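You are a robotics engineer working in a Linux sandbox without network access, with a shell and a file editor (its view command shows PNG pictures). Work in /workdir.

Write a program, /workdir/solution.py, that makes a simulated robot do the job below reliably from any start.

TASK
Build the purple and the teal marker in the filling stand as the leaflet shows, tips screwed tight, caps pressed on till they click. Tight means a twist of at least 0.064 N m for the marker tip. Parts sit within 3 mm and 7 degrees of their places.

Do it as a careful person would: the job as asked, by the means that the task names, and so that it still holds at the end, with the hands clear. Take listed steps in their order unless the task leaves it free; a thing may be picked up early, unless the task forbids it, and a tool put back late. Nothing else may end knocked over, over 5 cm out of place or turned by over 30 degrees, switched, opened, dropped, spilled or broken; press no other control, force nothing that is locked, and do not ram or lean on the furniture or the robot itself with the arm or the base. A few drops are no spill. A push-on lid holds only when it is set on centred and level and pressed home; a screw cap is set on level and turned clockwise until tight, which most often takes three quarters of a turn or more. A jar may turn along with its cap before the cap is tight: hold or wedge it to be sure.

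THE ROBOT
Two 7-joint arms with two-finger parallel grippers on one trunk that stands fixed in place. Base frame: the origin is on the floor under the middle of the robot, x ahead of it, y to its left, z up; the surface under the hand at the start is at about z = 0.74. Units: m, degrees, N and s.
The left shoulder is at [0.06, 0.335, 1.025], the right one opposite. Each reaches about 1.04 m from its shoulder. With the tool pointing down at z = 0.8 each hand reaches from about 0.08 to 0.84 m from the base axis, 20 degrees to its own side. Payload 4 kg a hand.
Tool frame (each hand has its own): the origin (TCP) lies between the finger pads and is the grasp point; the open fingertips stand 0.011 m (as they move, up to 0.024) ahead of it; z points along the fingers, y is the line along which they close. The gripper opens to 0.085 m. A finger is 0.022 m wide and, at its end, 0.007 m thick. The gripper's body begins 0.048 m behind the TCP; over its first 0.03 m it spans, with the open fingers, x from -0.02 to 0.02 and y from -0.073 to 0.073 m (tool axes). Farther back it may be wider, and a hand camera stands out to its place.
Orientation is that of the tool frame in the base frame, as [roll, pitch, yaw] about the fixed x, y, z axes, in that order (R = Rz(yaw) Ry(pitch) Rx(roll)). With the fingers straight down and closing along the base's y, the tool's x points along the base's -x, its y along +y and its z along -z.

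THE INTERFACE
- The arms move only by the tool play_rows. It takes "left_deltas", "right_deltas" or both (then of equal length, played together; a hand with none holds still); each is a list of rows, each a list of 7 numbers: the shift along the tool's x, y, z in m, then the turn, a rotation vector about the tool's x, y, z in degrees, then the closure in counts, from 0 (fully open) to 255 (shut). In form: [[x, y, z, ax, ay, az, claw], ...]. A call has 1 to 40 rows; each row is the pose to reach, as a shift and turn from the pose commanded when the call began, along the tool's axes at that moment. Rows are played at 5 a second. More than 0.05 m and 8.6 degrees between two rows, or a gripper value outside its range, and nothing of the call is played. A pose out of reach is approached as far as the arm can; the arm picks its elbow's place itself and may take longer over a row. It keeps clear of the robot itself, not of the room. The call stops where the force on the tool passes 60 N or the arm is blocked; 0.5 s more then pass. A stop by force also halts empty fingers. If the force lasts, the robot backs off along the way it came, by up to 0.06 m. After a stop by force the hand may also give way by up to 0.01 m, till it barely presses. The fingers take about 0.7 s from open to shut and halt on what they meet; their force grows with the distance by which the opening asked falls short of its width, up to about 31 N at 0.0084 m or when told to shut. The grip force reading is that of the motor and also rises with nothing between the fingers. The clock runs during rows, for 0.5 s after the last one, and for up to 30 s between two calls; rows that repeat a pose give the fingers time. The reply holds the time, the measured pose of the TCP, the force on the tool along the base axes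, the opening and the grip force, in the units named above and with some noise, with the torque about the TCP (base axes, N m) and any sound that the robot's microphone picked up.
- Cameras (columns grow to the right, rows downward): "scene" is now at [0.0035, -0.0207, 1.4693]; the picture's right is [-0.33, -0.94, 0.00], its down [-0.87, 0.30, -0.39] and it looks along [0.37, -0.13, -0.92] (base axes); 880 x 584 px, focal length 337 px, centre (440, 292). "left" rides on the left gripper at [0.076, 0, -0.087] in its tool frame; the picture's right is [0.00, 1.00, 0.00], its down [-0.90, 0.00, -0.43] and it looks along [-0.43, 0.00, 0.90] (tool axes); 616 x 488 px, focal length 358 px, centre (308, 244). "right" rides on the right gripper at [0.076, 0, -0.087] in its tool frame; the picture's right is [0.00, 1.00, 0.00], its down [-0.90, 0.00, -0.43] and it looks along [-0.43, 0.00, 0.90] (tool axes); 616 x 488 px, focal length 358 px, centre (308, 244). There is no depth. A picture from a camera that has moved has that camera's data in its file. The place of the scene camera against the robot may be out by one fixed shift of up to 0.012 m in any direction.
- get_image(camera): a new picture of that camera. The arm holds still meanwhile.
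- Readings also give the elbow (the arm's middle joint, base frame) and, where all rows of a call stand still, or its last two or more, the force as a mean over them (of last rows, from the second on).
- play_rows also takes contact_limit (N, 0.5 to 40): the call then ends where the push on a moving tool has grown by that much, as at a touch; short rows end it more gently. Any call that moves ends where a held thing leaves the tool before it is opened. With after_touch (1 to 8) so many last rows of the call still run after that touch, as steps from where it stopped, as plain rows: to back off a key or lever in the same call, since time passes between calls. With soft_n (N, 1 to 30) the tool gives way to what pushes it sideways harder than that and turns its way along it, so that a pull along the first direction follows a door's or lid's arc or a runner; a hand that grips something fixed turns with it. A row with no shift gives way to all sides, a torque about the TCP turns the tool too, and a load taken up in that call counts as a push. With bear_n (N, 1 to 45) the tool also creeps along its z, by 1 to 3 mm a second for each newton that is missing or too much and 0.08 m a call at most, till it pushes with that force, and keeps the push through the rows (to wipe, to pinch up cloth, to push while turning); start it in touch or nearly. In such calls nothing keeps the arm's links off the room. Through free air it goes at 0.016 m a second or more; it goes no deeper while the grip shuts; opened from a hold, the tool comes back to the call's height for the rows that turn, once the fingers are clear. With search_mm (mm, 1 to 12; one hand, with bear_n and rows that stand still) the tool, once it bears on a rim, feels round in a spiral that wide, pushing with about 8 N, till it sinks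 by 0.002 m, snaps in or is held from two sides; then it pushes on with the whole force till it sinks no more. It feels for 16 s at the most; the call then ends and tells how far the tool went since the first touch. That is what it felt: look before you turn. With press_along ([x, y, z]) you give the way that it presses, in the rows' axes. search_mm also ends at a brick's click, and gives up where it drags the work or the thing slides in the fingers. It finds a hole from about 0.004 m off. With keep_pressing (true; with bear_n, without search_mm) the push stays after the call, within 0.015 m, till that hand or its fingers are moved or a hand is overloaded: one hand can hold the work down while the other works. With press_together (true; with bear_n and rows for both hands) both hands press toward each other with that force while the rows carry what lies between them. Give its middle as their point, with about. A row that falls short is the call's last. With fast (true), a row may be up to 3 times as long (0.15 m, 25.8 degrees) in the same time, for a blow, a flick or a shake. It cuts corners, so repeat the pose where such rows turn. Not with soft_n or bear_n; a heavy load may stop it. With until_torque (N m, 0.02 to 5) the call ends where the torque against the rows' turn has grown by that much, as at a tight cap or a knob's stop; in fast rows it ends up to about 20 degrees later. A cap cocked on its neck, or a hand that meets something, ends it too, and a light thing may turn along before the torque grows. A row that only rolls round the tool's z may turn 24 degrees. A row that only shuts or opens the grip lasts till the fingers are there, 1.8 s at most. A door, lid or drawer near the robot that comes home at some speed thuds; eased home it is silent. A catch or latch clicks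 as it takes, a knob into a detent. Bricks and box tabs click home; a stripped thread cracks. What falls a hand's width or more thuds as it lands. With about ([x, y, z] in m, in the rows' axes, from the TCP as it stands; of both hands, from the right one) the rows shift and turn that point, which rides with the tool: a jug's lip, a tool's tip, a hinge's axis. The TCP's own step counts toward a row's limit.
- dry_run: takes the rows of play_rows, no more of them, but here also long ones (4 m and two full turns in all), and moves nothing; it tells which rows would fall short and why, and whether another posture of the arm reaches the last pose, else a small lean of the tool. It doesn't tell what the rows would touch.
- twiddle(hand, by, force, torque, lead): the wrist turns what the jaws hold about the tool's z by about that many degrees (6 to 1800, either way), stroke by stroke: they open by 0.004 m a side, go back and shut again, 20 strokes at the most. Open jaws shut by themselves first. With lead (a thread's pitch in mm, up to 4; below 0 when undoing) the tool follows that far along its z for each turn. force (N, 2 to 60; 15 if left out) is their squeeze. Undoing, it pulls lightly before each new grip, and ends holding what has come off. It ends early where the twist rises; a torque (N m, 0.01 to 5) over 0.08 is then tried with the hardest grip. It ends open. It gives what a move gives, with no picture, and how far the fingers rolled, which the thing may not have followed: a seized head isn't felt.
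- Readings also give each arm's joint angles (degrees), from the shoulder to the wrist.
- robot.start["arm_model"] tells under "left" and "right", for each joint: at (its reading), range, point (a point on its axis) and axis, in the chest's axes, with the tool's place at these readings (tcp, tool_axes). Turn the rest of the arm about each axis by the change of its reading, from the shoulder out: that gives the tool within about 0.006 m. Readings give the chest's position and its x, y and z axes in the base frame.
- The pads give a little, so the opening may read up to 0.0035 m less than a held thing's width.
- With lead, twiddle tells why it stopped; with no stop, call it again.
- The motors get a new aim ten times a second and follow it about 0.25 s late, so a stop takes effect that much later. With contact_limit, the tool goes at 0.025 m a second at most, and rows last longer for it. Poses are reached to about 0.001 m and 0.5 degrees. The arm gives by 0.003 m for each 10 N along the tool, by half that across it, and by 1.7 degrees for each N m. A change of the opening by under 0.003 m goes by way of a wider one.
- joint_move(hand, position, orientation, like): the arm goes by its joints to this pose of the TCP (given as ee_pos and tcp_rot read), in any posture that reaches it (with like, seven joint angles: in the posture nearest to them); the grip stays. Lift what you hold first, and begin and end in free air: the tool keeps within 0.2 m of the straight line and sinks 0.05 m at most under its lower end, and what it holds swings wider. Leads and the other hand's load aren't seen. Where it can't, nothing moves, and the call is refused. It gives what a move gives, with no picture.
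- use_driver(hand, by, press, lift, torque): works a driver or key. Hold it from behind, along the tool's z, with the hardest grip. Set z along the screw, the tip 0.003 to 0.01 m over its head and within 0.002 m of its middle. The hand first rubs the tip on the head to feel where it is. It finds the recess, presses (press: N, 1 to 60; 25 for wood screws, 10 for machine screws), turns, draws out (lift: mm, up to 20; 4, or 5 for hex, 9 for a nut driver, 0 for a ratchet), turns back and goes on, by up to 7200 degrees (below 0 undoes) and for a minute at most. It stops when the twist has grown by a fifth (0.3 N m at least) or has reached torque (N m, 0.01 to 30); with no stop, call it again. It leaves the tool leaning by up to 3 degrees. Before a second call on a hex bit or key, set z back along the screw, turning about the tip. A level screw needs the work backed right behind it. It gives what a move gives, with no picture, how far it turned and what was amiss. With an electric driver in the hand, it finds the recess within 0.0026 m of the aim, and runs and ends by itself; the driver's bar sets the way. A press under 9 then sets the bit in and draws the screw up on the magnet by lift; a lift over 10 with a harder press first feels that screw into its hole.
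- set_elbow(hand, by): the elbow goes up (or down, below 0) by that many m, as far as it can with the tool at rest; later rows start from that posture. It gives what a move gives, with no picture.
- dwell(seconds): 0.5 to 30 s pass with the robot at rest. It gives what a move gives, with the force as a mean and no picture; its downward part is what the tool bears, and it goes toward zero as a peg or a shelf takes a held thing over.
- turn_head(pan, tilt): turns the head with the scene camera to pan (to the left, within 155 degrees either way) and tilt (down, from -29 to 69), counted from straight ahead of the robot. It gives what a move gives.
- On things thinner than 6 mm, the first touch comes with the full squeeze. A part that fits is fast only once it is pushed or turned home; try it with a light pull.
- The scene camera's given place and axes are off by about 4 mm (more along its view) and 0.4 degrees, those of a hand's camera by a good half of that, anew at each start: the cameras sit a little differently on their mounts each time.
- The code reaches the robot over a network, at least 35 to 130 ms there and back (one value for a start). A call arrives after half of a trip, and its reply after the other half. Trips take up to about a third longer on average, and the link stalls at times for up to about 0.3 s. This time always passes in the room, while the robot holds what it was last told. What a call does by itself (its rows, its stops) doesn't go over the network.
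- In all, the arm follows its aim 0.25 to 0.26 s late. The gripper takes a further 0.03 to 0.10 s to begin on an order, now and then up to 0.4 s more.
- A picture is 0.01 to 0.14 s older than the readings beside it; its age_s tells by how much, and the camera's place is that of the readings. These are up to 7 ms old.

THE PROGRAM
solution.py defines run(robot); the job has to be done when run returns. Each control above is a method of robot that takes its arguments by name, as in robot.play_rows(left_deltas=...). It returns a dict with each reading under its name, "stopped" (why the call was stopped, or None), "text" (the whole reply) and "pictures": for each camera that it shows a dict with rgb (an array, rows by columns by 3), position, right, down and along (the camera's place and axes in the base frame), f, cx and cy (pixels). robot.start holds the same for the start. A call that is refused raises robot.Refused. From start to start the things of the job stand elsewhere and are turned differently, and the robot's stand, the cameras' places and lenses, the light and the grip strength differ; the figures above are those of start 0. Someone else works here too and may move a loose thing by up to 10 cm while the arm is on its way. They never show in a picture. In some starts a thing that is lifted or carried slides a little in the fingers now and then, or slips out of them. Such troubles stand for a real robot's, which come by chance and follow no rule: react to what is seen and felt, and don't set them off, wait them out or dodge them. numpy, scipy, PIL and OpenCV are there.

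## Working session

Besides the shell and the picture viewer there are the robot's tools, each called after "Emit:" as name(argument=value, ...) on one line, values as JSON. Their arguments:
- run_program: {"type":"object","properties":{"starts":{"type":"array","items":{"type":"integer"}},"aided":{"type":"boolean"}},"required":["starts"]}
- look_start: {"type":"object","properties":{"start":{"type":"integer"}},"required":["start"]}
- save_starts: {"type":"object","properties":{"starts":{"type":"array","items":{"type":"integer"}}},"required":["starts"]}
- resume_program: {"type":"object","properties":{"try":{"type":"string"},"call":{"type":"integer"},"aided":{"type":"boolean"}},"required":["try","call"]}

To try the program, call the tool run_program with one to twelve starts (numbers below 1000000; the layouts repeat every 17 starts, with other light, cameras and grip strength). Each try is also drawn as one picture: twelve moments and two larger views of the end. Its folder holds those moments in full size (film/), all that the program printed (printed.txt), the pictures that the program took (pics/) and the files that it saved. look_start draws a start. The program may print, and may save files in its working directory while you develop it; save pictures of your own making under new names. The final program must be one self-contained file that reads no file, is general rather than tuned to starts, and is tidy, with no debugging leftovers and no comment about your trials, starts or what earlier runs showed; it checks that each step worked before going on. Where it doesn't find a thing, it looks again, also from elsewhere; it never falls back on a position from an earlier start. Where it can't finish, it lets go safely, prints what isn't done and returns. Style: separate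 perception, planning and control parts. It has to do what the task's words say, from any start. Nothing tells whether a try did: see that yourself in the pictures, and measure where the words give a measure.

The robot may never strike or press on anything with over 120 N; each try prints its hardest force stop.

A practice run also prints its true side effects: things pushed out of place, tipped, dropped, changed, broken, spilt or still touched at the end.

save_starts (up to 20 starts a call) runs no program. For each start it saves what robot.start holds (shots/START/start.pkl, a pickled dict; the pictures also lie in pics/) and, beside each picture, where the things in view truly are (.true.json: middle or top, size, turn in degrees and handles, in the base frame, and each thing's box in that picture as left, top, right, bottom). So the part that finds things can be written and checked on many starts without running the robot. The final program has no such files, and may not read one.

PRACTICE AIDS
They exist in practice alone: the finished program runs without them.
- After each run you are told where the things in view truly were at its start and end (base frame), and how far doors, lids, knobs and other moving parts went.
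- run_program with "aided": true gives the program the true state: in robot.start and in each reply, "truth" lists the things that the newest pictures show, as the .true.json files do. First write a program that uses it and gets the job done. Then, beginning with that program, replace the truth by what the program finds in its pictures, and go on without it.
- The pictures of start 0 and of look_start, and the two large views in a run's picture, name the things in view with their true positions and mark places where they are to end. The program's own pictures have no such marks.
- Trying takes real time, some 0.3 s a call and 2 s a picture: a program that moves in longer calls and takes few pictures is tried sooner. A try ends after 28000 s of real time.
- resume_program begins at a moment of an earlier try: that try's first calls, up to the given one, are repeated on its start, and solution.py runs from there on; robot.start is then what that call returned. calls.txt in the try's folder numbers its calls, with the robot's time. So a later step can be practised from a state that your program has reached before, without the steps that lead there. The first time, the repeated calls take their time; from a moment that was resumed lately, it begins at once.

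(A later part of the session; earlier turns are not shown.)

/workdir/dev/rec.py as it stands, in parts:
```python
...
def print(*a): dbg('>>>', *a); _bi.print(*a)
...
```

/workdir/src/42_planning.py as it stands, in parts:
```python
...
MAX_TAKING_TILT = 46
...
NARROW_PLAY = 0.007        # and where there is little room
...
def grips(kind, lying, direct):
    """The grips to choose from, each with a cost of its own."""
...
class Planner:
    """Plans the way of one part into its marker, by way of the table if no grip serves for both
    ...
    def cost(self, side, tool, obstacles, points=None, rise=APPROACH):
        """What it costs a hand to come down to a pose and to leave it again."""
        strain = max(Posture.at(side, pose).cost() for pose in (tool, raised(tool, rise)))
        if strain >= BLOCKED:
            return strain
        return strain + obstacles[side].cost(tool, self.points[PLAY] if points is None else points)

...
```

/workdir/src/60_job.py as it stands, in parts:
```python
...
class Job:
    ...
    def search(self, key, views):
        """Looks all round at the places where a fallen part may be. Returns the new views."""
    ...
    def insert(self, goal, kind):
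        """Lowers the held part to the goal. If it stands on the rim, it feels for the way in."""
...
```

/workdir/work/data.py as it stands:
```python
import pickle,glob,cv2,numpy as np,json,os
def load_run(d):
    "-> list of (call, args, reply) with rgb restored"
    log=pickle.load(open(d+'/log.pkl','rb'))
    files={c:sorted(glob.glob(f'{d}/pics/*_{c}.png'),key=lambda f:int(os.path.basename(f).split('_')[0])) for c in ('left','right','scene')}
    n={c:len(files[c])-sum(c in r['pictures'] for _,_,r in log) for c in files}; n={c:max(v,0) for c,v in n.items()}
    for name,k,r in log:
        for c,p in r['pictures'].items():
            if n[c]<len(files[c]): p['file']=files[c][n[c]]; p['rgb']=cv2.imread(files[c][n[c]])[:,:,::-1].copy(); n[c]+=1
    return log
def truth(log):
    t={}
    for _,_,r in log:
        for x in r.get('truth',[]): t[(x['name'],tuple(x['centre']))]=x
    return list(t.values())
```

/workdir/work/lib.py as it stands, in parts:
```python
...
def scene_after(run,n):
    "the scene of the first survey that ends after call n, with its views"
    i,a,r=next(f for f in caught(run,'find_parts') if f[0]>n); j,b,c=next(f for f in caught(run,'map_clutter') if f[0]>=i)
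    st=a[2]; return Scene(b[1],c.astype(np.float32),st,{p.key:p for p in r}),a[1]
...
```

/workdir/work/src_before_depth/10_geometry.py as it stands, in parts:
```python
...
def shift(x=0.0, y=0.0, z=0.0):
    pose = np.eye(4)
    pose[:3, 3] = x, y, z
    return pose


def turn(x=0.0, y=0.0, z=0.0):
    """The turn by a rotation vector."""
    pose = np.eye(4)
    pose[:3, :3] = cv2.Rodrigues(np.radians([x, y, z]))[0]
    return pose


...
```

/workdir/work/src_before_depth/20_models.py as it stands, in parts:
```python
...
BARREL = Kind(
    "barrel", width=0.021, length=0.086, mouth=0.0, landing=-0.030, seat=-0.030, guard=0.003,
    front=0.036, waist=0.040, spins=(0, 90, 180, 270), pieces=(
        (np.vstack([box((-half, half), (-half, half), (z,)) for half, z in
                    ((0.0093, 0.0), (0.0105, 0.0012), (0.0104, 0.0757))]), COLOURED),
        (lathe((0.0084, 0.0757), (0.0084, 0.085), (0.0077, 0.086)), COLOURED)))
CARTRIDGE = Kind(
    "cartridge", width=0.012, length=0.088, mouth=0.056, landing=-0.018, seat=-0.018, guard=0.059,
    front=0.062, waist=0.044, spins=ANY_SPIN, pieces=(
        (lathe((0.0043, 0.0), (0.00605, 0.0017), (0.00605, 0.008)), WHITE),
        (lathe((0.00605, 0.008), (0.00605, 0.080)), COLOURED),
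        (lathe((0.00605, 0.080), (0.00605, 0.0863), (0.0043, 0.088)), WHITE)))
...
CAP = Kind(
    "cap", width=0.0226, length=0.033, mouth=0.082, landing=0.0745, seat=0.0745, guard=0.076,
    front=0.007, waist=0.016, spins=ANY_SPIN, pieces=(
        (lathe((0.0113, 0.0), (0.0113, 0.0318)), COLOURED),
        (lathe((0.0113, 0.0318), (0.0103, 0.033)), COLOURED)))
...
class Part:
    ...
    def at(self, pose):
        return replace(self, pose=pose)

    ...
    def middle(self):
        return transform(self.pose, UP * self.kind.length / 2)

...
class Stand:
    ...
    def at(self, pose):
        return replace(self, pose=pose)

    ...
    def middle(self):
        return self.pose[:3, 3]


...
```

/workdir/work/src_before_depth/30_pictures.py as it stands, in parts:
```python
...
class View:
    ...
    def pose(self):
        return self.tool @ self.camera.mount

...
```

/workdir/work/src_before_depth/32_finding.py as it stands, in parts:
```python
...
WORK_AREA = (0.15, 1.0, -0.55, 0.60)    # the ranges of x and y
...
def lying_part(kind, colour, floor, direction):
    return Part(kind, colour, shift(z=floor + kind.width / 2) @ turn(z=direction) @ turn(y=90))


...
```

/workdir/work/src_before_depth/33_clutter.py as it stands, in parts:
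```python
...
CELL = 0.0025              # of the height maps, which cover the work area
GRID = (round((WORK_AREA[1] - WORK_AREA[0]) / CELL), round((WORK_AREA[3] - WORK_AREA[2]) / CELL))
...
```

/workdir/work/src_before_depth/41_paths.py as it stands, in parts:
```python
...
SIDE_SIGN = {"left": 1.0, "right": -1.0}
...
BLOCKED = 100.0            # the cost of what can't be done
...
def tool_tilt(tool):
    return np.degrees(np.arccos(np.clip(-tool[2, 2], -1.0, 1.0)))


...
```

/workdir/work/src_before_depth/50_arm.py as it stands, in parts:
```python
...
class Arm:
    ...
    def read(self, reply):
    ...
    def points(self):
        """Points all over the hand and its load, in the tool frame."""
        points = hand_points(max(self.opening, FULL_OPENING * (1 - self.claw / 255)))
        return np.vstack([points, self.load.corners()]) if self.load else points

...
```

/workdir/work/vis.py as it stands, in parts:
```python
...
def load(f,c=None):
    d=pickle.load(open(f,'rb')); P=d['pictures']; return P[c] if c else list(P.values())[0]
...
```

View /workdir/work/a.png

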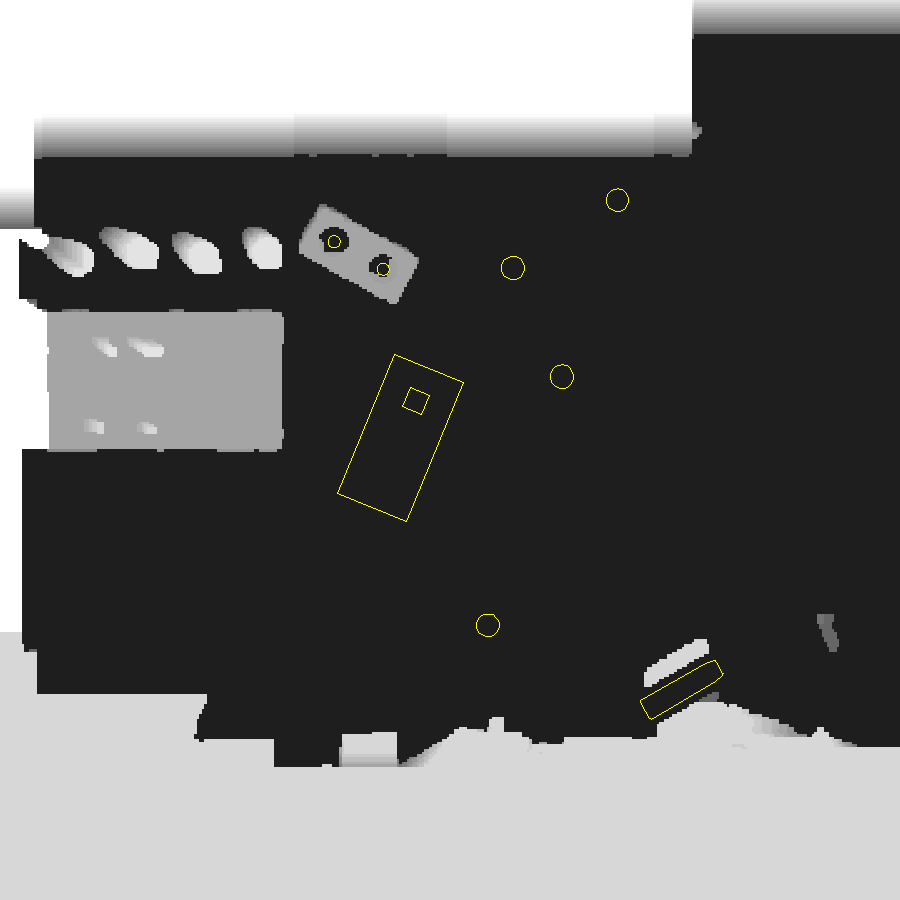

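```bash
cd /workdir && cat src/10_geometry.py | sed -n 1,40p; grep -n "WORK_AREA\|FAR_PART" src/*.py; python - <<'EOF'
import pickle
s=pickle.load(open('/workdir/shots/0/start.pkl','rb'))
for k,v in s['arm_model']['right'].items(): print(k,v)
EOF
grep "^  #1[6-9][0-9] \|^  #14[5-9]" runs/033_start1013/log.txt | cut -c1-200
```

```text
"""Builds the purple and the teal marker in the filling stand.

The file has five parts: geometry, models of the things and of the hand, perception (what is
where), planning (how to take, carry and set it), and control (the arms and the job itself).
Poses are 4 x 4 matrices in the base frame; lengths are in metres and angles in degrees.
"""
import itertools
from contextlib import suppress
from dataclasses import dataclass, replace
from functools import cached_property, partial

import cv2
import numpy as np
from scipy.ndimage import median_filter
from scipy.optimize import least_squares
from scipy.spatial.transform import Rotation

# ======================================================================================
# Geometry
# ======================================================================================

UP = np.array([0.0, 0.0, 1.0])
POINTING_DOWN = np.diag([-1.0, 1.0, -1.0, 1.0])


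def unit(vector):
    return vector / max(np.linalg.norm(vector), 1e-12)


def cross(a, b):
    return np.array([a[1] * b[2] - a[2] * b[1], a[2] * b[0] - a[0] * b[2], a[0] * b[1] - a[1] * b[0]])


def wrap(angle):
    return (angle + 180.0) % 360.0 - 180.0


def angle_about(axis, first, second):
    """The angle from one vector to another, about an axis square to both."""
    return np.degrees(np.arctan2(cross(first, second) @ axis, first @ second))
src/32_finding.py:7:WORK_AREA = (0.15, 1.0, -0.55, 0.60)    # the ranges of x and y
src/32_finding.py:8:FAR_PART = 0.70            # the leaflet stands beyond this x
src/32_finding.py:68:        if not within(WORK_AREA, spot):
src/32_finding.py:117:        on_sheet = part.middle()[0] > FAR_PART and max(
src/32_finding.py:144:                 if within((WORK_AREA[0], STAND_LIMIT, *WORK_AREA[2:]), view.at_height(middle, table + 0.02))]
src/33_clutter.py:10:GRID = (round((WORK_AREA[1] - WORK_AREA[0]) / CELL), round((WORK_AREA[3] - WORK_AREA[2]) / CELL))
src/33_clutter.py:15:    return (np.asarray(points)[..., :2] - (WORK_AREA[0], WORK_AREA[2])) / CELL
src/33_clutter.py:31:    inward = heights[:round((FAR_PART - WORK_AREA[0]) / CELL):-1]
src/33_clutter.py:50:        plane = np.array([[0, CELL, WORK_AREA[0]], [CELL, 0, WORK_AREA[2]],
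src/33_clutter.py:69:    before_table = heights[:round((NEAR_EDGE - WORK_AREA[0]) / CELL)]
at [-9.38, 30.05, -46.52, 76.27, 21.49, 82.55, 144.07]
range [[-175.0, 175.0], [-126.0, 126.0], [-175.0, 175.0], [2.0, 145.0], [-175.0, 175.0], [-117.0, 117.0], [-175.0, 175.0]]
point [[0.06, -0.33, -0.1284], [0.0591, -0.3353, 0.0], [0.162, -0.3588, 0.1821], [0.2628, -0.371, 0.3665], [0.4269, -0.2447, 0.3419], [0.5118, -0.1829, 0.3282], [0.5118, -0.1827, 0.1607]]
axis [[0.0, 0.0, 1.0], [0.163, 0.9866, 0.0], [-0.4941, 0.0816, -0.8656], [-0.5076, 0.7812, 0.3634], [-0.8029, -0.5819, 0.1293], [-0.5868, 0.8097, 0.0001], [-0.0002, -0.0003, 1.0]]
slides [False, False, False, False, False, False, False]
tcp [0.5118, -0.1827, 0.0187]
tool_axes [[-1.0, 0.0, -0.0002], [0.0, 1.0, 0.0003], [0.0002, 0.0003, -1.0]]
  #145 play_rows t=246.2 l 2  [0.4503, -0.2024, 0.7665] [-179.9, -45.0, -89.8] F [-0.4, 0.5, -0.5] w 0.0367 J [16, 64, -39, 94, -54, 5, 115] E [0.42, 0.24, 1.21]  
  #146 play_rows t=247.7 l 3  [0.4503, -0.2023, 0.7665] [-179.9, -45.0, -89.8] F [0.9, 0.3, 0.0] w 0.0208 J [16, 64, -39, 94, -54, 5, 115] E [0.42, 0.24, 1.21]  
  #147 play_rows t=249.9 l 8  [0.4499, -0.2023, 0.8067] [-179.9, -45.0, -89.8] F [0.3, 0.3, -0.1] w 0.0208 J [19, 57, -33, 95, -58, 11, 113] E [0.39, 0.22, 1.26]  
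  #148 set_elbow t=251.8 l 0 {'hand': 'left', 'by': 0.041596982582447366} [0.4499, -0.2024, 0.807] [-179.9, -45.1, -89.8] F [0.3, -0.5, 0.9] w 0.0208 J [33, 52, -9, 96, -84, 27, 129] E [0.34, 0.16, 1.
  #149 play_rows t=254.7 l 10  [0.4535, -0.1166, 0.9156] [141.2, -23.7, -33.3] F [0.5, 1.0, 0.0] w 0.0001 J [34, 38, 8, 98, -68, 50, 62] E [0.28, 0.19, 1.36]  ['heard: thud']
  #160 picture left
  #161 play_rows t=271.6 l 6  [0.5888, -0.1197, 1.0262] [-179.8, -24.8, -19.0] F [0.7, -0.6, -0.4] w 0.0852 J [56, 40, 23, 60, -6, 60, -20] E [0.22, 0.11, 1.35]  
  #162 play_rows t=273.2 l 5  [0.5959, -0.2227, 1.0312] [179.6, -25.6, -29.7] F [0.2, -0.2, 0.0] w 0.0852 J [54, 51, 18, 35, -8, 70, -15] E [0.25, 0.07, 1.29]  
  #163 picture left
  #164 play_rows t=275.9 l 10  [0.4437, -0.2039, 1.0278] [179.9, -25.5, -29.8] F [0.1, 0.3, -0.2] w 0.0852 J [72, 34, 21, 70, -1, 55, -26] E [0.14, 0.11, 1.37]  
  #165 picture left
  #166 play_rows t=277.8 l 6  [0.4088, -0.0259, 1.0289] [180.0, -24.8, -11.4] F [0.2, 0.8, 0.3] w 0.0852 J [82, 16, 33, 99, 9, 49, -44] E [0.08, 0.21, 1.43]  
  #167 play_rows t=279.4 l 5  [0.3885, 0.0798, 1.0288] [-180.0, -25.5, 0.0] F [0.5, 0.1, -0.1] w 0.0852 J [86, 4, 37, 112, 22, 50, -62] E [0.07, 0.29, 1.45]  
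  #168 picture left
  #169 play_rows t=291.8 l 5  [0.3334, 0.2094, 1.0446] [-180.0, -13.0, -0.2] F [0.3, -0.3, 0.1] w 0.0852 J [83, -14, 42, 117, 20, 65, -48] E [0.05, 0.43, 1.44]  
  #170 set_elbow t=292.8 l 0 {'hand': 'left', 'by': 0.016225380276456473} [0.3339, 0.2094, 1.0437] [-179.7, -12.9, -0.1] F [0.5, 0.0, 0.1] w 0.0852 J [81, -13, 41, 117, 19, 64, -48] E [0.05, 0.42, 1.4
  #171 play_rows t=293.6 l 1  [0.3216, 0.2409, 1.0496] [179.6, -9.5, -0.1] F [-0.6, 0.3, -0.4] w 0.0852 J [80, -17, 42, 117, 18, 69, -43] E [0.05, 0.45, 1.43]  
  #172 set_elbow t=295.1 l 0 {'hand': 'left', 'by': 0.02157604872161655} [0.3221, 0.2411, 1.0496] [179.9, -9.4, -0.1] F [-1.0, -0.2, -0.1] w 0.0852 J [61, -13, 30, 116, 12, 67, -35] E [0.02, 0.41, 1.4
  #173 play_rows t=295.8 l 1  [0.3052, 0.2769, 1.0519] [179.8, -6.6, 0.4] F [-0.5, 0.3, 0.0] w 0.0852 J [59, -17, 33, 117, 12, 71, -30] E [0.01, 0.43, 1.43]  
  #174 set_elbow t=296.8 l 0 {'hand': 'left', 'by': 0.015794090009517918} [0.3063, 0.2767, 1.0517] [179.9, -6.5, 0.4] F [-0.1, -0.1, -0.1] w 0.0852 J [55, -15, 30, 117, 11, 71, -28] E [0.0, 0.42, 1.43
  #175 play_rows t=297.6 l 1  [0.2929, 0.307, 1.0556] [180.0, -3.1, -0.1] F [-0.5, 0.2, 0.0] w 0.0852 J [53, -17, 34, 116, 11, 75, -22] E [-0.01, 0.43, 1.43]  
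  #176 set_elbow t=299.1 l 0 {'hand': 'left', 'by': 0.020060371116036084} [0.2927, 0.3065, 1.056] [-179.8, -3.0, -0.1] F [-0.2, 0.0, -0.1] w 0.0852 J [34, -14, 21, 116, 6, 74, -15] E [-0.02, 0.39, 1.4
  #177 play_rows t=299.9 l 1  [0.2807, 0.3402, 1.0595] [179.7, -0.1, -0.1] F [0.2, 1.3, 0.2] w 0.0852 J [32, -15, 26, 115, 6, 78, -8] E [-0.02, 0.39, 1.43]  
  #178 set_elbow t=300.8 l 0 {'hand': 'left', 'by': 0.013460925316751018} [0.2809, 0.3397, 1.0593] [179.9, 0.0, -0.2] F [-0.3, 0.8, 0.4] w 0.0852 J [32, -14, 26, 115, 6, 78, -8] E [-0.02, 0.39, 1.43] 
  #179 play_rows t=301.7 l 2  [0.2796, 0.3393, 1.0602] [179.8, 0.0, -0.2] F [-0.9, 0.3, 0.5] w 0.0852 J [32, -15, 26, 115, 6, 78, -8] E [-0.03, 0.39, 1.43]  
  #180 play_rows t=304.7 r 9  [0.2449, -0.2103, 0.9386] [163.8, 1.4, -10.9] F [-0.2, 0.1, -0.3] w 0.0 J [13, 10, -35, 123, 14, 65, -67] E [0.13, -0.32, 1.44]  
  #181 play_rows t=306.5 r 6  [0.2317, -0.1447, 0.8766] [155.7, 0.1, -16.4] F [-0.3, -0.5, 0.6] w 0.0 J [32, 29, -32, 116, 21, 65, -94] E [0.23, -0.23, 1.4]  
  #182 set_elbow t=307.6 r 0 {'hand': 'right', 'by': 0.019101835154285755} [0.2317, -0.1447, 0.8768] [155.7, 0.1, -16.4] F [-0.4, -0.7, 0.5] w 0.0 J [36, 28, -26, 116, 18, 64, -90] E [0.22, -0.22, 1.4
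  #183 picture right
  #184 play_rows t=308.9 r 3  [0.2302, -0.1464, 0.8028] [155.7, 0.2, -16.4] F [-0.6, 0.2, 0.7] w 0.0 J [40, 37, -22, 120, 24, 52, -96] E [0.26, -0.17, 1.36]  
  #185 picture right
  #186 play_rows t=311.2 r 8 {'contact_limit': 4.0} [0.2317, -0.1427, 0.7673] [155.7, 0.2, -16.4] F [-0.2, 0.2, -1.0] w 0.0 J [42, 42, -20, 120, 26, 47, -98] E [0.27, -0.15, 1.34]  
  #187 picture right
  #188 play_rows t=312.3 r 2  [0.2302, -0.1458, 0.7665] [155.9, -0.3, -16.4] F [0.9, -0.9, -0.2] w 0.0 J [42, 42, -19, 121, 27, 46, -99] E [0.27, -0.15, 1.34]  
  #189 play_rows t=314.6 r 9 {'contact_limit': 4.0} [0.2231, -0.173, 0.7666] [156.0, -0.3, -16.4] F [-0.4, -0.2, 0.0] w 0.0 J [41, 40, -18, 126, 28, 42, -100] E [0.27, -0.15, 1.35]  
  #190 play_rows t=315.8 r 3 {'contact_limit': 4.0} [0.2236, -0.1691, 0.7665] [155.9, -0.3, -16.4] F [0.5, 0.0, -1.0] w 0.0 J [42, 41, -18, 126, 28, 42, -99] E [0.27, -0.15, 1.35]  
  #191 play_rows t=318.0 r 8  [0.2233, -0.1679, 0.836] [156.0, -0.3, -16.4] F [0.2, -0.6, -0.4] w 0.0 J [37, 31, -24, 123, 22, 54, -94] E [0.23, -0.21, 1.39]  
  #192 set_elbow t=319.0 r 0 {'hand': 'right', 'by': 0.015821942638425394} [0.2232, -0.1678, 0.8359] [156.0, -0.3, -16.4] F [-0.4, -0.6, 0.4] w 0.0 J [40, 30, -21, 123, 20, 54, -92] E [0.23, -0.2, 1.3
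  #193 set_elbow t=320.1 r 0 {'hand': 'right', 'by': 0.017565056194676736} [0.223, -0.1679, 0.8358] [155.9, -0.3, -16.4] F [-0.1, -0.6, 0.0] w 0.0 J [45, 29, -13, 124, 16, 53, -87] E [0.21, -0.19, 1.3
  #194 play_rows t=322.5 r 9  [0.3231, -0.1508, 0.9219] [-179.9, 4.3, 30.5] F [0.7, 0.4, -0.8] w 0.0854 J [11, 16, -28, 116, 8, 55, -13] E [0.18, -0.32, 1.43]  
  #195 play_rows t=324.9 r 9  [0.4225, -0.1379, 1.0038] [-174.5, -19.3, 75.5] F [0.2, 0.4, -0.9] w 0.0854 J [-19, 17, -41, 102, -9, 58, 60] E [0.17, -0.37, 1.43]  
  #196 set_elbow t=325.8 r 0 {'hand': 'right', 'by': 0.0145491982083401} [0.4226, -0.1379, 1.0038] [-174.5, -19.2, 75.4] F [0.4, 0.1, -0.6] w 0.0854 J [-19, 17, -41, 102, -9, 58, 60] E [0.17, -0.38, 1
  #197 play_rows t=326.5 r 1  [0.4354, -0.1341, 1.016] [-176.6, -22.8, 82.9] F [-0.3, 0.5, 0.6] w 0.0854 J [-22, 19, -44, 100, -10, 59, 69] E [0.18, -0.39, 1.42]  
  #198 set_elbow t=327.9 r 0 {'hand': 'right', 'by': 0.020583869068112597} [0.435, -0.1338, 1.0159] [-176.5, -22.8, 82.8] F [0.2, 0.1, 0.4] w 0.0854 J [-13, 16, -30, 100, -16, 60, 75] E [0.17, -0.36, 
  #199 play_rows t=329.1 r 3  [0.4495, -0.1305, 1.0285] [180.0, -25.3, 89.8] F [0.2, -0.2, 0.2] w 0.0854 J [-15, 18, -32, 98, -17, 61, 82] E [0.18, -0.37, 1.43]  
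```

```bash
cd /workdir && cat > work/t58.py <<'EOF'
import sys,time; sys.path.insert(0,'/workdir/work')
from lib import *
sc,V=scene_after('033_start1013',0)
sc.clutter=np.zeros(GRID,np.float32); sc.clutter[:round((0.18-WORK_AREA[0])/CELL)]=0.05
sc.stand=sc.stand.at(shift(0.0,0.0,0.0)@sc.stand.pose)
xs=np.arange(0.78,0.199,-0.04); ys=np.arange(0.44,-0.441,-0.04)
for kind,lying in ((BARREL,True),(CARTRIDGE,True),(CAP,False)):
    key=(kind,'purple'); sc.loose={}
    P=Planner(sc,key,'right'); print(kind.name,lying,'number of the 12 headings without a plan; columns y=0.44..-0.44')
    for x in xs:
        row=''
        for y in ys:
            n=0
            for way in range(0,360,30) if lying else (0,):
                p=lying_part(*key,sc.table,way) if lying else Part(*key,shift(z=sc.table))
                p=p.at(shift(*(np.array([x,y,0])-p.middle())[:2])@p.pose)
                ok=False
                for side,(hold,own),spin in itertools.product(SIDE_SIGN,grips(kind,lying,False),(0,180) if lying else kind.spins):
                    tool=p.pose@turn(z=spin)@hold
                    if tool_tilt(tool)<=MAX_TAKING_TILT and P.cost(side,tool,P.obstacles,P.points[NARROW_PLAY])<BLOCKED: ok=True; break
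                n+=not ok
            row+=' %2s'%(n if n else '.')
        print('%.2f'%x,row,flush=True)
EOF
time python work/t58.py
```

```text
barrel True number of the 12 headings without a plan; columns y=0.44..-0.44
0.78   8  6  4  2  2  2  2  2  2  2  2  2  2  2  2  2  2  2  2  2  4  6  8
0.74   6  .  .  .  .  .  .  .  .  .  .  .  .  .  .  .  .  .  .  .  .  .  6
0.70   4  .  .  .  .  .  .  .  .  .  .  .  .  .  .  .  .  .  .  .  .  .  4
0.66   2  .  .  .  .  .  .  .  .  .  .  .  .  .  .  .  .  .  .  .  .  .  2
0.62   4  .  .  .  .  .  .  .  .  .  .  .  .  .  .  .  .  .  .  .  .  .  4
0.58   4  .  .  .  .  .  .  .  .  .  1  2  .  .  .  .  .  .  .  .  .  .  4
0.54   4  .  .  .  .  .  .  .  .  5 12  4  .  .  .  .  .  .  .  .  .  .  4
0.50   4  .  .  .  .  .  .  .  .  8 12  5  .  .  .  .  .  .  .  .  .  .  4
0.46   4  .  .  .  .  .  .  .  2 12 11  2  .  .  .  .  .  .  .  .  .  .  4
0.42   6  .  .  .  .  .  .  .  .  6  2  .  .  .  .  .  .  .  .  .  .  .  6
0.38   6  4  2  .  .  .  .  .  .  .  .  .  .  .  .  .  .  .  .  .  2  4  6
0.34   8  5  2  .  .  .  .  .  .  .  .  .  .  .  .  .  .  .  .  .  2  5  8
0.30   8  6  4  3  .  .  .  .  .  .  .  .  .  .  .  .  .  .  .  3  4  6  8
0.26   9  7  7  4  3  1  2  .  .  .  .  .  .  .  .  .  2  1  3  4  7  7  9
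0.22  11  9  9  7  5  5  5  4  3  2  2  2  2  2  3  4  5  5  5  7  9  9 11
cartridge True number of the 12 headings without a plan; columns y=0.44..-0.44
0.78   8  6  4  2  2  2  2  2  2  2  2  2  2  2  2  2  2  2  2  2  4  6  8
0.74   6  .  .  .  .  .  .  .  .  .  .  .  .  .  .  .  .  .  .  .  .  .  6
0.70   4  .  .  .  .  .  .  .  .  .  .  .  .  .  .  .  .  .  .  .  .  .  4
0.66   2  .  .  .  .  .  .  .  .  .  .  .  .  .  .  .  .  .  .  .  .  .  2
0.62   4  .  .  .  .  .  .  .  .  .  .  .  .  .  .  .  .  .  .  .  .  .  4
0.58   4  .  .  .  .  .  .  .  .  .  2  .  .  .  .  .  .  .  .  .  .  .  4
0.54   4  .  .  .  .  .  .  .  .  4 12  4  .  .  .  .  .  .  .  .  .  .  4
0.50   4  .  .  .  .  .  .  .  .  8 12  4  .  .  .  .  .  .  .  .  .  .  4
0.46   4  .  .  .  .  .  .  .  . 12 10  2  .  .  .  .  .  .  .  .  .  .  4
0.42   6  .  .  .  .  .  .  .  .  4  2  .  .  .  .  .  .  .  .  .  .  .  6
0.38   6  4  2  .  .  .  .  .  .  .  .  .  .  .  .  .  .  .  .  .  2  4  6
0.34   7  5  2  .  .  .  .  .  .  .  .  .  .  .  .  .  .  .  .  .  2  5  7
0.30   8  6  3  3  .  .  .  .  .  .  .  .  .  .  .  .  .  .  .  3  3  6  8
0.26   9  7  7  3  3  2  1  .  .  .  .  .  .  .  .  .  1  2  3  3  7  7  9
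0.22  11  9  8  7  6  5  5  4  2  2  2  2  2  2  2  4  5  5  6  7  8  9 11
cap False number of the 12 headings without a plan; columns y=0.44..-0.44
0.78   .  .  .  .  .  .  .  .  .  .  .  .  .  .  .  .  .  .  .  .  .  .  .
0.74   .  .  .  .  .  .  .  .  .  .  .  .  .  .  .  .  .  .  .  .  .  .  .
0.70   .  .  .  .  .  .  .  .  .  .  .  .  .  .  .  .  .  .  .  .  .  .  .
0.66   .  .  .  .  .  .  .  .  .  .  .  .  .  .  .  .  .  .  .  .  .  .  .
0.62   .  .  .  .  .  .  .  .  .  .  .  .  .  .  .  .  .  .  .  .  .  .  .
0.58   .  .  .  .  .  .  .  .  .  .  1  .  .  .  .  .  .  .  .  .  .  .  .
0.54   .  .  .  .  .  .  .  .  .  1  1  1  .  .  .  .  .  .  .  .  .  .  .
0.50   .  .  .  .  .  .  .  .  .  1  1  1  .  .  .  .  .  .  .  .  .  .  .
0.46   .  .  .  .  .  .  .  .  1  1  1  .  .  .  .  .  .  .  .  .  .  .  .
0.42   .  .  .  .  .  .  .  .  .  1  1  .  .  .  .  .  .  .  .  .  .  .  .
0.38   .  .  .  .  .  .  .  .  .  .  .  .  .  .  .  .  .  .  .  .  .  .  .
0.34   .  .  .  .  .  .  .  .  .  .  .  .  .  .  .  .  .  .  .  .  .  .  .
0.30   .  .  .  .  .  .  .  .  .  .  .  .  .  .  .  .  .  .  .  .  .  .  .
0.26   .  .  .  .  .  .  .  .  .  .  .  .  .  .  .  .  .  .  .  .  .  .  .
0.22   .  .  .  .  .  .  .  .  .  .  .  .  .  .  .  .  .  .  .  .  .  .  .
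real	1m7.372s
user	1m6.700s
sys	0m0.553s
```

```bash
cd /workdir && cat > work/t59.py <<'EOF'
import re,glob,numpy as np
# where parts left the hand and where they were found
rows=[]
for f in sorted(glob.glob('/workdir/runs/0[123][0-9]_*/log.txt')):
    L=open(f).read().split('\n')
    for i,l in enumerate(L):
        m=re.match(r'>>> (\w+ \w+): it slipped',l)
        if not m: continue
        inj=any('DROP' in x for x in L[i-4:i]); name=m.group(1)
        at=None
        for x in L[i-1::-1]:
            q=re.search(r'\[(-?[\d.]+), (-?[\d.]+), (-?[\d.]+)\]',x)
            if x.startswith('  #') and q: at=np.array(list(map(float,q.groups()))); break
        to=None
        for x in L[i:]:
            if x.startswith(('== take','== push')): break
            q=re.search(re.escape(name)+r"'?,? (?:array\()?\[ *(-?[\d.]+),? +(-?[\d.]+),? +(-?[\d.]+)",x)
            if q and x.startswith(('* find_parts','* find_stray')): to=np.array(list(map(float,q.groups())))/1e3
        if to is not None: rows.append((f.split('/')[-2],name,inj,at,to))
for r in rows:
    if not r[2]: print(r[0],r[1],r[3],r[4],'%.2f'%np.linalg.norm((r[3]-r[4])[:2]))
for k in ('barrel','cartridge','tip','cap'):
    T=np.array([r[4] for r in rows if k in r[1]]); d=np.array([np.linalg.norm((r[3]-r[4])[:2]) for r in rows if k in r[1]])
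    print(k,len(T),'dist pct',np.percentile(d,[50,80,95,100]).round(2),'x',np.sort(T[:,0])[[0,1,2,-3,-2,-1]].round(2),'y',np.sort(T[:,1])[[0,1,2,-3,-2,-1]].round(2))
EOF
python work/t59.py
```

```text
014_start1 teal barrel [ 0.5359 -0.0533  0.9144] [0.5818 0.0653 0.7503] 0.13
015_start1 teal tip [0.4947 0.1074 0.9124] [ 0.6037 -0.0489  0.751 ] 0.19
016_start3 purple barrel [ 0.4496 -0.2219  0.8767] [ 0.5085 -0.1844  0.7503] 0.07
016_start5 teal barrel [ 0.5887 -0.2399  1.0296] [ 0.7235 -0.2519  0.75  ] 0.14
017_start11 purple barrel [ 0.4753 -0.1053  0.8858] [ 0.482 -0.15   0.75 ] 0.05
017_start3 purple cap [0.5592 0.0589 0.9316] [ 0.697 -0.026  0.756] 0.16
017_start9 teal barrel [ 0.4822 -0.129   0.8852] [ 0.504 -0.087  0.75 ] 0.05
020_start5 teal cap [ 0.51   -0.0258  0.9315] [ 0.522 -0.128  0.751] 0.10
025_start11 purple barrel [ 0.5189 -0.1943  0.7851] [ 0.508 -0.18   0.75 ] 0.02
025_start11 purple barrel [ 0.4987 -0.1165  0.9139] [ 0.517 -0.06   0.75 ] 0.06
025_start11 purple barrel [ 0.4992 -0.2028  0.92  ] [ 0.609 -0.061  0.75 ] 0.18
025_start3 purple tip [ 0.4597 -0.0575  0.8076] [ 0.458 -0.059  0.767] 0.00
025_start9 teal cartridge [ 0.4705 -0.0836  0.8957] [ 0.3798 -0.0436  0.7456] 0.10
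026_start1007 purple tip [ 0.6206 -0.1087  0.8982] [ 0.6018 -0.1074  0.7521] 0.02
026_start1007 teal tip [ 0.5288 -0.1005  0.9263] [ 0.6445 -0.1191  0.7511] 0.12
026_start1007 teal tip [ 0.5192 -0.1299  0.9234] [ 0.676 -0.226  0.751] 0.18
031_start1 teal barrel [0.5888 0.0422 0.8085] [0.564 0.037 0.75 ] 0.03
031_start1 purple tip [ 0.442  -0.1384  0.9014] [ 0.5053 -0.1532  0.7514] 0.07
031_start4 purple tip [ 0.6707 -0.2146  0.8121] [ 0.673 -0.217  0.767] 0.00
033_start1013 purple barrel [ 0.4533 -0.117   0.9153] [ 0.239 -0.213  0.75 ] 0.23
033_start1015 teal barrel [ 0.5189 -0.1081  0.8824] [ 0.593 -0.097  0.75 ] 0.07
033_start1015 teal barrel [ 0.5396 -0.1049  0.8796] [ 0.579 -0.093  0.75 ] 0.04
033_start1015 teal tip [0.7278 0.0841 0.8105] [0.731 0.088 0.767] 0.01
033_start1016 teal barrel [ 0.4639 -0.1319  0.8775] [ 0.549 -0.138  0.75 ] 0.09
033_start1019 teal cap [ 0.7207 -0.1438  0.8127] [ 0.6983 -0.2452  0.7508] 0.10
barrel 60 dist pct [0.03 0.08 0.14 0.23] x [0.24 0.35 0.36 0.64 0.7  0.72] y [-0.25 -0.22 -0.22  0.09  0.1   0.11]
cartridge 45 dist pct [0.03 0.06 0.15 0.2 ] x [0.38 0.42 0.42 0.65 0.66 0.67] y [-0.15 -0.11 -0.07  0.16  0.19  0.2 ]
tip 48 dist pct [0.04 0.08 0.18 0.3 ] x [0.31 0.4  0.42 0.68 0.73 0.74] y [-0.23 -0.23 -0.22  0.14  0.14  0.16]
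cap 34 dist pct [0.03 0.08 0.18 0.22] x [0.36 0.4  0.41 0.62 0.7  0.7 ] y [-0.25 -0.22 -0.18  0.09  0.11  0.17]
```

```bash
cd /workdir && cat src/30_pictures.py && grep -n "def silhouettes" -B22 -A32 src/31_fitting.py
```

```text
# ======================================================================================
# Perception: pictures
# ======================================================================================

TABLE_CHROMA = np.array([0.09, 0.0])    # what the table is white-balanced to
COLOUR_THRESHOLD = 0.28


def chroma(rgb):
    """Green against magenta and red against blue, whatever the brightness."""
    r, g, b = np.moveaxis(np.log(rgb + 6), -1, 0)
    return np.stack([g - (r + b) / 2, r - b], -1)


def colour_score(rgb, colour):
    """About 0.6 on a part of that colour and under 0.2 on anything else."""
    r, g, b = np.moveaxis(rgb, -1, 0)
    if colour == "teal":
        excess = np.minimum(g, 1.1 * b) - r
    else:
        excess = 1.1 * (np.minimum(b, 1.6 * r) - g - np.maximum(r - b, 0))
    return excess / (np.maximum(np.maximum(r, g), b) + 10)


def hull(pixels):
    return cv2.convexHull(pixels.astype(np.float32))[:, 0]


def fill(image, polygon, value):
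    cv2.fillConvexPoly(image, np.round(polygon * 16).astype(np.int32), value, shift=4)


def disc(radius):
    return cv2.getStructuringElement(cv2.MORPH_ELLIPSE, (2 * radius + 1,) * 2)


def grown(mask, radius):
    return cv2.dilate(mask.astype(np.uint8), disc(radius)) > 0


def outside_by(polygon, pixels):
    """How far each pixel lies outside a convex polygon; below zero inside."""
    sides = np.roll(polygon, -1, 0) - polygon
    normals = np.c_[sides[:, 1], -sides[:, 0]] / (np.linalg.norm(sides, axis=1)[:, None] + 1e-9)
    return (pixels @ normals.T - np.sum(normals * polygon, 1)).max(1)


class Camera:
    """What is learnt about a hand camera: its colour cast and how it sits on its mount."""

    def __init__(self, picture, tool):
        pose = shift(*picture["position"])
        pose[:3, :3] = np.column_stack([picture[axis] for axis in ("right", "down", "along")])
        self.mount = inverse(tool) @ pose
        self.mount[:3, :3] = Rotation.from_matrix(self.mount[:3, :3]).as_matrix()
        self.gains = np.ones(3, np.float32)
        self.edge_bias = 0.3
        self.calibrated = False
        view = View(picture, self, tool)
        pixels = view.project(lattice((0.25, 0.75), (-0.4, 0.4), (NOMINAL_TABLE,) * 2, 0.01))
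        upper = view.contains(pixels) & (pixels[:, 1] < view.centre[1] + 40)
        green, red = np.median(chroma(view.sample(pixels[None, upper])[0]), 0) - TABLE_CHROMA
        self.gains = np.exp([-red / 2, -green, red / 2]).astype(np.float32)


class View:
    """One picture, with the pose, the opening and the load of the hand that took it."""

    def __init__(self, picture, camera, tool, opening=FULL_OPENING, load=None):
        self.camera, self.tool, self.opening, self.load = camera, tool, opening, load
        self.rgb = np.asarray(picture["rgb"], np.float32) * camera.gains
        self.size = np.array(self.rgb.shape[1::-1])
        self.focal = picture["f"]
        self.centre = np.array([picture["cx"], picture["cy"]]) - 0.5

    @property
    def pose(self):
        return self.tool @ self.camera.mount

    def holds(self, thing):
        return bool(self.load) and isinstance(thing, Part) and thing.key == self.load.key

    def distance(self, point):
        return np.linalg.norm(point - self.pose[:3, 3])

    def project(self, points):
        local = transform(inverse(self.pose), points)
        return self.centre + self.focal * local[..., :2] / np.maximum(local[..., 2:], 0.02)

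    def at_height(self, pixel, height):
        """Where the ray through a pixel meets a level plane."""
        ray = self.pose[:3, :3] @ np.append((pixel - self.centre) / self.focal, 1.0)
        return self.pose[:3, 3] + ray * (height - self.pose[2, 3]) / min(ray[2], -0.05)

    def contains(self, pixels, margin=3):
        return np.all((pixels >= margin) & (pixels <= self.size - 1 - margin), axis=-1)

    def shows(self, pixels, margin=3):
        """Whether each pixel lies in the picture and clear of the hand."""
        hand = self.sample(pixels[None], self.fingers.view(np.uint8))[0]
        return self.contains(pixels, margin) & (hand == 0)

    def sample(self, pixels, image=None):
        pixels = pixels.astype(np.float32)
        return cv2.remap(self.rgb if image is None else image, pixels[..., 0], pixels[..., 1],
                         cv2.INTER_LINEAR, borderMode=cv2.BORDER_REPLICATE)

    @cached_property
    def fingers(self):
        """The pixels that the hand and its load may cover."""
        solids = [box(*ranges) for ranges in finger_boxes(self.opening)]
        if self.load:
            solids += self.load.solids()
        mask = np.zeros(self.rgb.shape[:2], np.uint8)
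        for corners in solids:
            fill(mask, hull(self.project(transform(self.tool, corners))), 1)
        return grown(mask, 6)

    @cached_property
    def colours(self):
        smooth = cv2.GaussianBlur(self.rgb, (0, 0), 0.7)
        return {colour: colour_score(smooth, colour) > COLOUR_THRESHOLD for colour in COLOURS}

    @cached_property
    def contours(self):
        """For each pixel, a vector of length up to one that tells how clear an edge runs through
        it. Its angle is twice that of the edge's normal."""
        smooth = cv2.GaussianBlur(self.rgb, (0, 0), 0.8)
        slopes = (cv2.Sobel(smooth, -1, 1, 0) + 1j * cv2.Sobel(smooth, -1, 0, 1)) / (smooth + 40)
        doubled = np.sum(slopes ** 2, -1) / (np.sum(np.abs(slopes) ** 2, -1) + 0.8 ** 2)
        return np.dstack([doubled.real, doubled.imag]).astype(np.float32)

    @cached_property
    def tint(self):
        return chroma(cv2.GaussianBlur(self.rgb, (0, 0), 1.2)) - TABLE_CHROMA

    @cached_property
    def table(self):
        """The pixels that show bare table."""
        other = np.any(np.abs(self.tint) > (0.04, 0.28), axis=-1) | self.fingers
        return grown(~grown(other, 4), 4)

    @cached_property
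    def dark(self):
        """The pixels that are clearly darker than the table."""
        brightness = self.rgb.sum(-1)
        return brightness < 0.8 * np.median(brightness[self.table | ~self.table.any()])

    @cached_property
    def wood(self):
        """The pixels that show a wooden block or board."""
        other = (self.tint[..., 1] < 0.35) | (self.tint[..., 0] > 0.1) | self.fingers
        return grown(~grown(other, 4), 4)
11-        pixels = view.project(piece.corners)
12-        order = cv2.convexHull(pixels.astype(np.float32), returnPoints=False)[:, 0]
13-        self.thing, self.colour, self.shade = thing, piece.colour, piece.shade
14-        self.coloured = piece.shade == COLOURED
15-        self.corners, self.polygon, self.buried = piece.corners[order], pixels[order], piece.buried
16-        self.distance = view.distance(piece.corners.mean(0))
17-
18-    def near(self, low, high):
19-        return np.all(self.polygon.max(0) > low) and np.all(self.polygon.min(0) < high)
20-
21-    def outline(self, spacing=2.5):
22-        """Points along the outline, and the outward directions there in the picture."""
23-        sides = np.roll(self.polygon, -1, 0) - self.polygon
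24-        lengths = np.linalg.norm(sides, axis=1) + 1e-9
25-        ends = np.cumsum(lengths)
26-        marks = np.arange(spacing / 2, ends[-1], max(spacing, ends[-1] / 150))
27-        side = np.searchsorted(ends, marks)
28-        share = (1 - (ends[side] - marks) / lengths[side])[:, None]
29-        points = (1 - share) * self.corners[side] + share * np.roll(self.corners, -1, 0)[side]
30-        return points, np.c_[sides[side, 1], -sides[side, 0]] / lengths[side, None]
31-
32-
33:def silhouettes(view, things):
34-    """The pieces of the things, from far to near."""
35-    pieces = [Silhouette(view, thing, piece) for thing in things for piece in thing.pieces()]
36-    return sorted(pieces, key=lambda piece: -piece.distance)
37-
38-
39-def covered(view, things, margin):
40-    """The pixels that the things take up, and those near them."""
41-    mask = np.zeros(view.rgb.shape[:2], np.uint8)
42-    for piece in silhouettes(view, things):
43-        fill(mask, piece.polygon, 1)
44-    return grown(mask, margin)
45-
46-
47-def find_edges(view, pixels, normals, colour, reach):
48-    """Looks along each normal for the place where the colour ends, to a fraction of a pixel.
49-    Returns the distances to those places and whether each one was found."""
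50-    offsets = np.arange(-reach - 3, reach + 3.01, 0.5)
51-    profiles = view.sample(pixels[:, None] + offsets[None, :, None] * normals[:, None])
52-    score = np.clip(colour_score(profiles, colour), 0, 0.6)
53-    drop = (score[:, :-12] + score[:, 2:-10] + score[:, 4:-8]
54-            - score[:, 8:-4] - score[:, 10:-2] - score[:, 12:])
55-    best = np.argmax(drop - 0.3 * np.abs(offsets[6:-6]) / reach, 1)
56-    row = np.arange(len(pixels))
57-    window = profiles[row[:, None], best[:, None] + np.arange(13)]
58-    inner, outer = window[:, :3].mean(1), window[:, -3:].mean(1)
59-    found = ((colour_score(inner, colour) > COLOUR_THRESHOLD + 0.03)
60-             & (colour_score(outer, colour) < COLOUR_THRESHOLD - 0.03) & (drop[row, best] > 0.55))
61-    contrast = inner - outer
62-    cover = (np.einsum("nkc,nc->nk", window - outer[:, None], contrast)
63-             / (np.sum(contrast ** 2, 1)[:, None] + 1e-6))
64-    return offsets[best + 6] + (np.clip(cover[:, 2:11], -0.1, 1.1).sum(1) - 4.5) / 2, found
65-
```

```bash
cd /workdir && cat src/32_finding.py; cat work/t47.py
```

```text
# ======================================================================================
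# Perception: finding the things
# ======================================================================================

WORK_AREA = (0.15, 1.0, -0.55, 0.60)    # the ranges of x and y
FAR_PART = 0.70            # the leaflet stands beyond this x
STAND_LIMIT = 0.77         # and what looks like the stand beyond this x is its drawing there
BORE_CONTRAST = 0.17       # a cap's open end shows more than this between rim and middle


def within(area, point):
    return area[0] < point[0] < area[1] and area[2] < point[1] < area[3]


def blobs(view, colour, ignored=False):
    """The patches of a colour: middle, area, and direction of the long axis, in pixels."""
    mask = (view.colours[colour] & ~(view.fingers | ignored)).astype(np.uint8)
    count, labels, stats, middles = cv2.connectedComponentsWithStats(mask)
    for label in range(1, count):
        left, top, width, height, area = stats[label]
        if area >= 40:
            spots = np.argwhere(labels[top:top + height, left:left + width] == label)[:, ::-1]
            yield middles[label], area, np.linalg.eigh(np.cov(spots.T))[1][:, 1]


def find_stand(views, table, built):
    """The stand with what is built in it, by its two patches. None if it is not seen."""
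    top = table + STAND_SIZE[2]
    guesses = []
    for view in views:
        spots = [[view.at_height(middle, top) for middle, _, _ in blobs(view, colour)]
                 for colour in COLOURS]
        for purple, teal in itertools.product(*spots):
            if abs(np.linalg.norm(teal - purple) - 0.08) < 0.012 and teal[0] + purple[0] < 2 * STAND_LIMIT:
                pose = shift(*(purple + teal) / 2) @ turn(z=heading(teal - purple))
                guesses.append(Stand(pose @ shift(y=-PATCHES["teal"][:, 1].mean()), built))

    def score(stand):
        return min(agreement(stand, colour, views) for colour in COLOURS)

    fitted = [refine(stand, views, (), ON_THE_LEVEL).thing
              for stand in sorted(guesses, key=score, reverse=True)[:3]]
    best = max(fitted, key=score, default=None)
    return best if best and score(best) > 0.5 else None


def lying_part(kind, colour, floor, direction):
    return Part(kind, colour, shift(z=floor + kind.width / 2) @ turn(z=direction) @ turn(y=90))


def resting_parts(kind, colour, floor, direction):
    """The ways in which a part can rest on a level surface; lying, it points along a heading."""
    if kind is CARTRIDGE:
        yield Part(kind, colour, shift(z=floor + BLOCK_FLOOR), (BLOCK_HEIGHT - BLOCK_FLOOR, 1.0))
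    else:
        yield Part(kind, colour, shift(z=floor))
    for way in (direction, direction + 180):
        yield lying_part(kind, colour, floor, way)


def guess_parts(view, kind, colour, table, others):
    """Parts on the table that would explain a patch of colour in one view."""
    for middle, area, axis in blobs(view, colour):
        spot = view.at_height(middle, table + kind.width / 2)
        direction = heading(view.at_height(middle + axis, spot[2]) - spot)
        if not within(WORK_AREA, spot):
            continue
        for part in resting_parts(kind, colour, table, direction):
            height = part.body()[2]
            part = part.at(shift(*view.at_height(middle, height) - part.body()) @ part.pose)
            overlap = Overlap(view, part, colour, others)
            if overlap.seen and 0.5 * overlap.area < area < 1.7 * overlap.area:
                error = view.at_height(middle, height) - view.at_height(overlap.centroid, height)
                yield part.at(shift(*error) @ part.pose)


def likeliest(guesses, views, others, count=4):
    """The few guesses that agree best with the views. The first of the others is the stand."""
    distinct = []
    for part in guesses:
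        if not others[0].encloses(part.axis()) and not any(
                np.linalg.norm(part.pose[:3, 3] - other.pose[:3, 3]) < 0.003
                and part.pose[:3, 2] @ other.pose[:3, 2] > 0.99 for other in distinct):
            distinct.append(part)
    return sorted(distinct, key=lambda part: -agreement(part, part.colour, views, others))[:count]


def fits_on_table(key, views, table, others, **options):
    guesses = [part for view in views for part in guess_parts(view, *key, table, others)]
    return [refine_resting(part, views, others, **options) for part in likeliest(guesses, views, others)]


def upside_down(cap, views):
    """A cap's outline is alike either way round; its open end shows a rim round a bore."""
    evidence = 0.0
    for view, (height, sign) in itertools.product(views, ((0.0, -1), (CAP.length, 1))):
        facing = sign * cap.pose[:3, 2] @ unit(view.pose[:3, 3] - transform(cap.pose, UP * height))
        pixels = view.project(transform(cap.pose, lathe((0.0072, height), (0.0097, height))))
        bore, rim = view.sample(pixels.reshape(2, -1, 2))
        if (facing > 0.35 and view.shows(pixels).all()
                and np.mean(colour_score(rim, cap.colour) > COLOUR_THRESHOLD) > 0.6):
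            contrast = np.abs(np.log((bore.sum(1) + 30) / (rim.sum(1) + 30))).mean()
            evidence += sign * facing * (contrast - BORE_CONTRAST)
    return evidence > 0


def find_parts(wanted, views, stand):
    """Finds as many of the wanted (kind, colour) as it can on the table."""
    table = stand.pose[2, 3] - STAND_SIZE[2]
    candidates = [fit for key in wanted for fit in fits_on_table(key, views, table, [stand], reaches=(6, 3))]

    def score(part):
        rivals = [other for other in found.values() if other.key != part.key]
        known = [stand, *rivals]
        on_sheet = part.middle()[0] > FAR_PART and max(
            Overlap(view, part, part.colour, known).on_table for view in views) < 0.15
        taken = any(np.linalg.norm(part.middle() - other.middle()) < 0.015 for other in rivals)
        return 0.0 if on_sheet or taken else agreement(part, part.colour, views, known)

    def judged(fit, merit):
        part = fit.thing
        fallen = part.kind is not BARREL and part.lying() or part.kind is CAP and upside_down(part, views)
        return replace(part, doubtful=bool(fallen or merit < 0.7 or not fit.good()))

    # The clearest part is settled first; a second round judges each in the light of all others.
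    found = {}
    for _ in range(2):
        remaining = candidates
        while remaining:
            merit, best = max(((score(fit.thing), fit) for fit in remaining), key=lambda pair: pair[0])
            found.pop(best.thing.key, None)
            if merit > 0.6:
                found[best.thing.key] = judged(best, merit)
            remaining = [fit for fit in remaining if fit.thing.key != best.thing.key]
    return found


def stray_spots(colour, views, table, known, count=2):
    """Where the patches of a colour that no known thing explains come from, the likeliest first."""
    sightings = [(view, middle) for view in views
                 for middle, _, _ in blobs(view, colour, ignored=covered(view, known, 3))
                 if within((WORK_AREA[0], STAND_LIMIT, *WORK_AREA[2:]), view.at_height(middle, table + 0.02))]
    spots = np.array([view.at_height(middle, table + height)
                      for view, middle in sightings for height in np.arange(0.006, 0.085, 0.004)])
    votes = sum(np.exp(-np.sum((view.project(spots) - middle) ** 2, 1) / 100) for view, middle in sightings)
    for _ in range(count):
        if np.any(votes):
            best = spots[np.argmax(votes)]
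            votes[np.linalg.norm(spots - best, axis=1) < 0.05] = 0.0
            yield best


def find_stray(key, views, table, known):
    """A part in any pose: it may have come to rest on or against another thing. None if it is not seen."""
    def tumbled(spot, slope):
        for way, lift in itertools.product(range(0, 360, 20), (0.0, 0.007)):
            part = Part(*key, turn(z=way) @ turn(y=slope))
            yield part.at(shift(*spot + lift * UP - part.body()) @ part.pose)

    def fitted(part):
        spread = (0.005, 0.005, 0.005, 8.0, 8.0, 8.0 * (kind is BARREL))
        return refine(part, views, known, spread, frame=placed(part.pose, part.middle()), **rounds)

    def merit(fit):
        if known[0].encloses(fit.thing.axis()) or fit.thing.corners()[:, 2].min() < table - 0.003:
            return 0.0
        return agreement(fit.thing, colour, views, known) + fit.share() / 2 + 0.05 * (fit in on_table)

    (kind, colour), rounds = key, dict(reaches=(12, 6, 3), sharp=(3, 2))
    on_table = fits_on_table(key, views, table, known, **rounds)
    anyhow = [fitted(part) for spot in stray_spots(colour, views, table, known)
              for slope in (0, 30, 60, 75, 90, 105, 120, 150, 180)
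              for part in likeliest(tumbled(spot, slope), views, known, count=1 + (slope == 90))]
    best = max(on_table + anyhow, key=merit, default=None)
    if not best or merit(best) < 1.0:
        return None
    if kind is CAP and upside_down(best.thing, views):
        return best.thing.at(best.thing.pose @ shift(z=CAP.length) @ turn(y=180))
    return best.thing
from lib import *
import os,time,sys
# ordinary surveys: anything doubtful or missing?
for run in sys.argv[1:]:
    i,a,r=caught(run,'find_parts')[0]
    st=next(x for y in a[2:] for x in (y if isinstance(y,list) else [y]) if isinstance(x,Stand))
    t=time.time(); F=find_parts([(k,c) for k in BUILD_ORDER for c in COLOURS],a[1],st)
    print(run,len(F),'%.1fs'%(time.time()-t),[str(p) for p in F.values() if p.doubtful],'moved',max(mm(np.linalg.norm(p.middle()-F[p.key].middle())) for p in r if p.key in F),flush=True)
```

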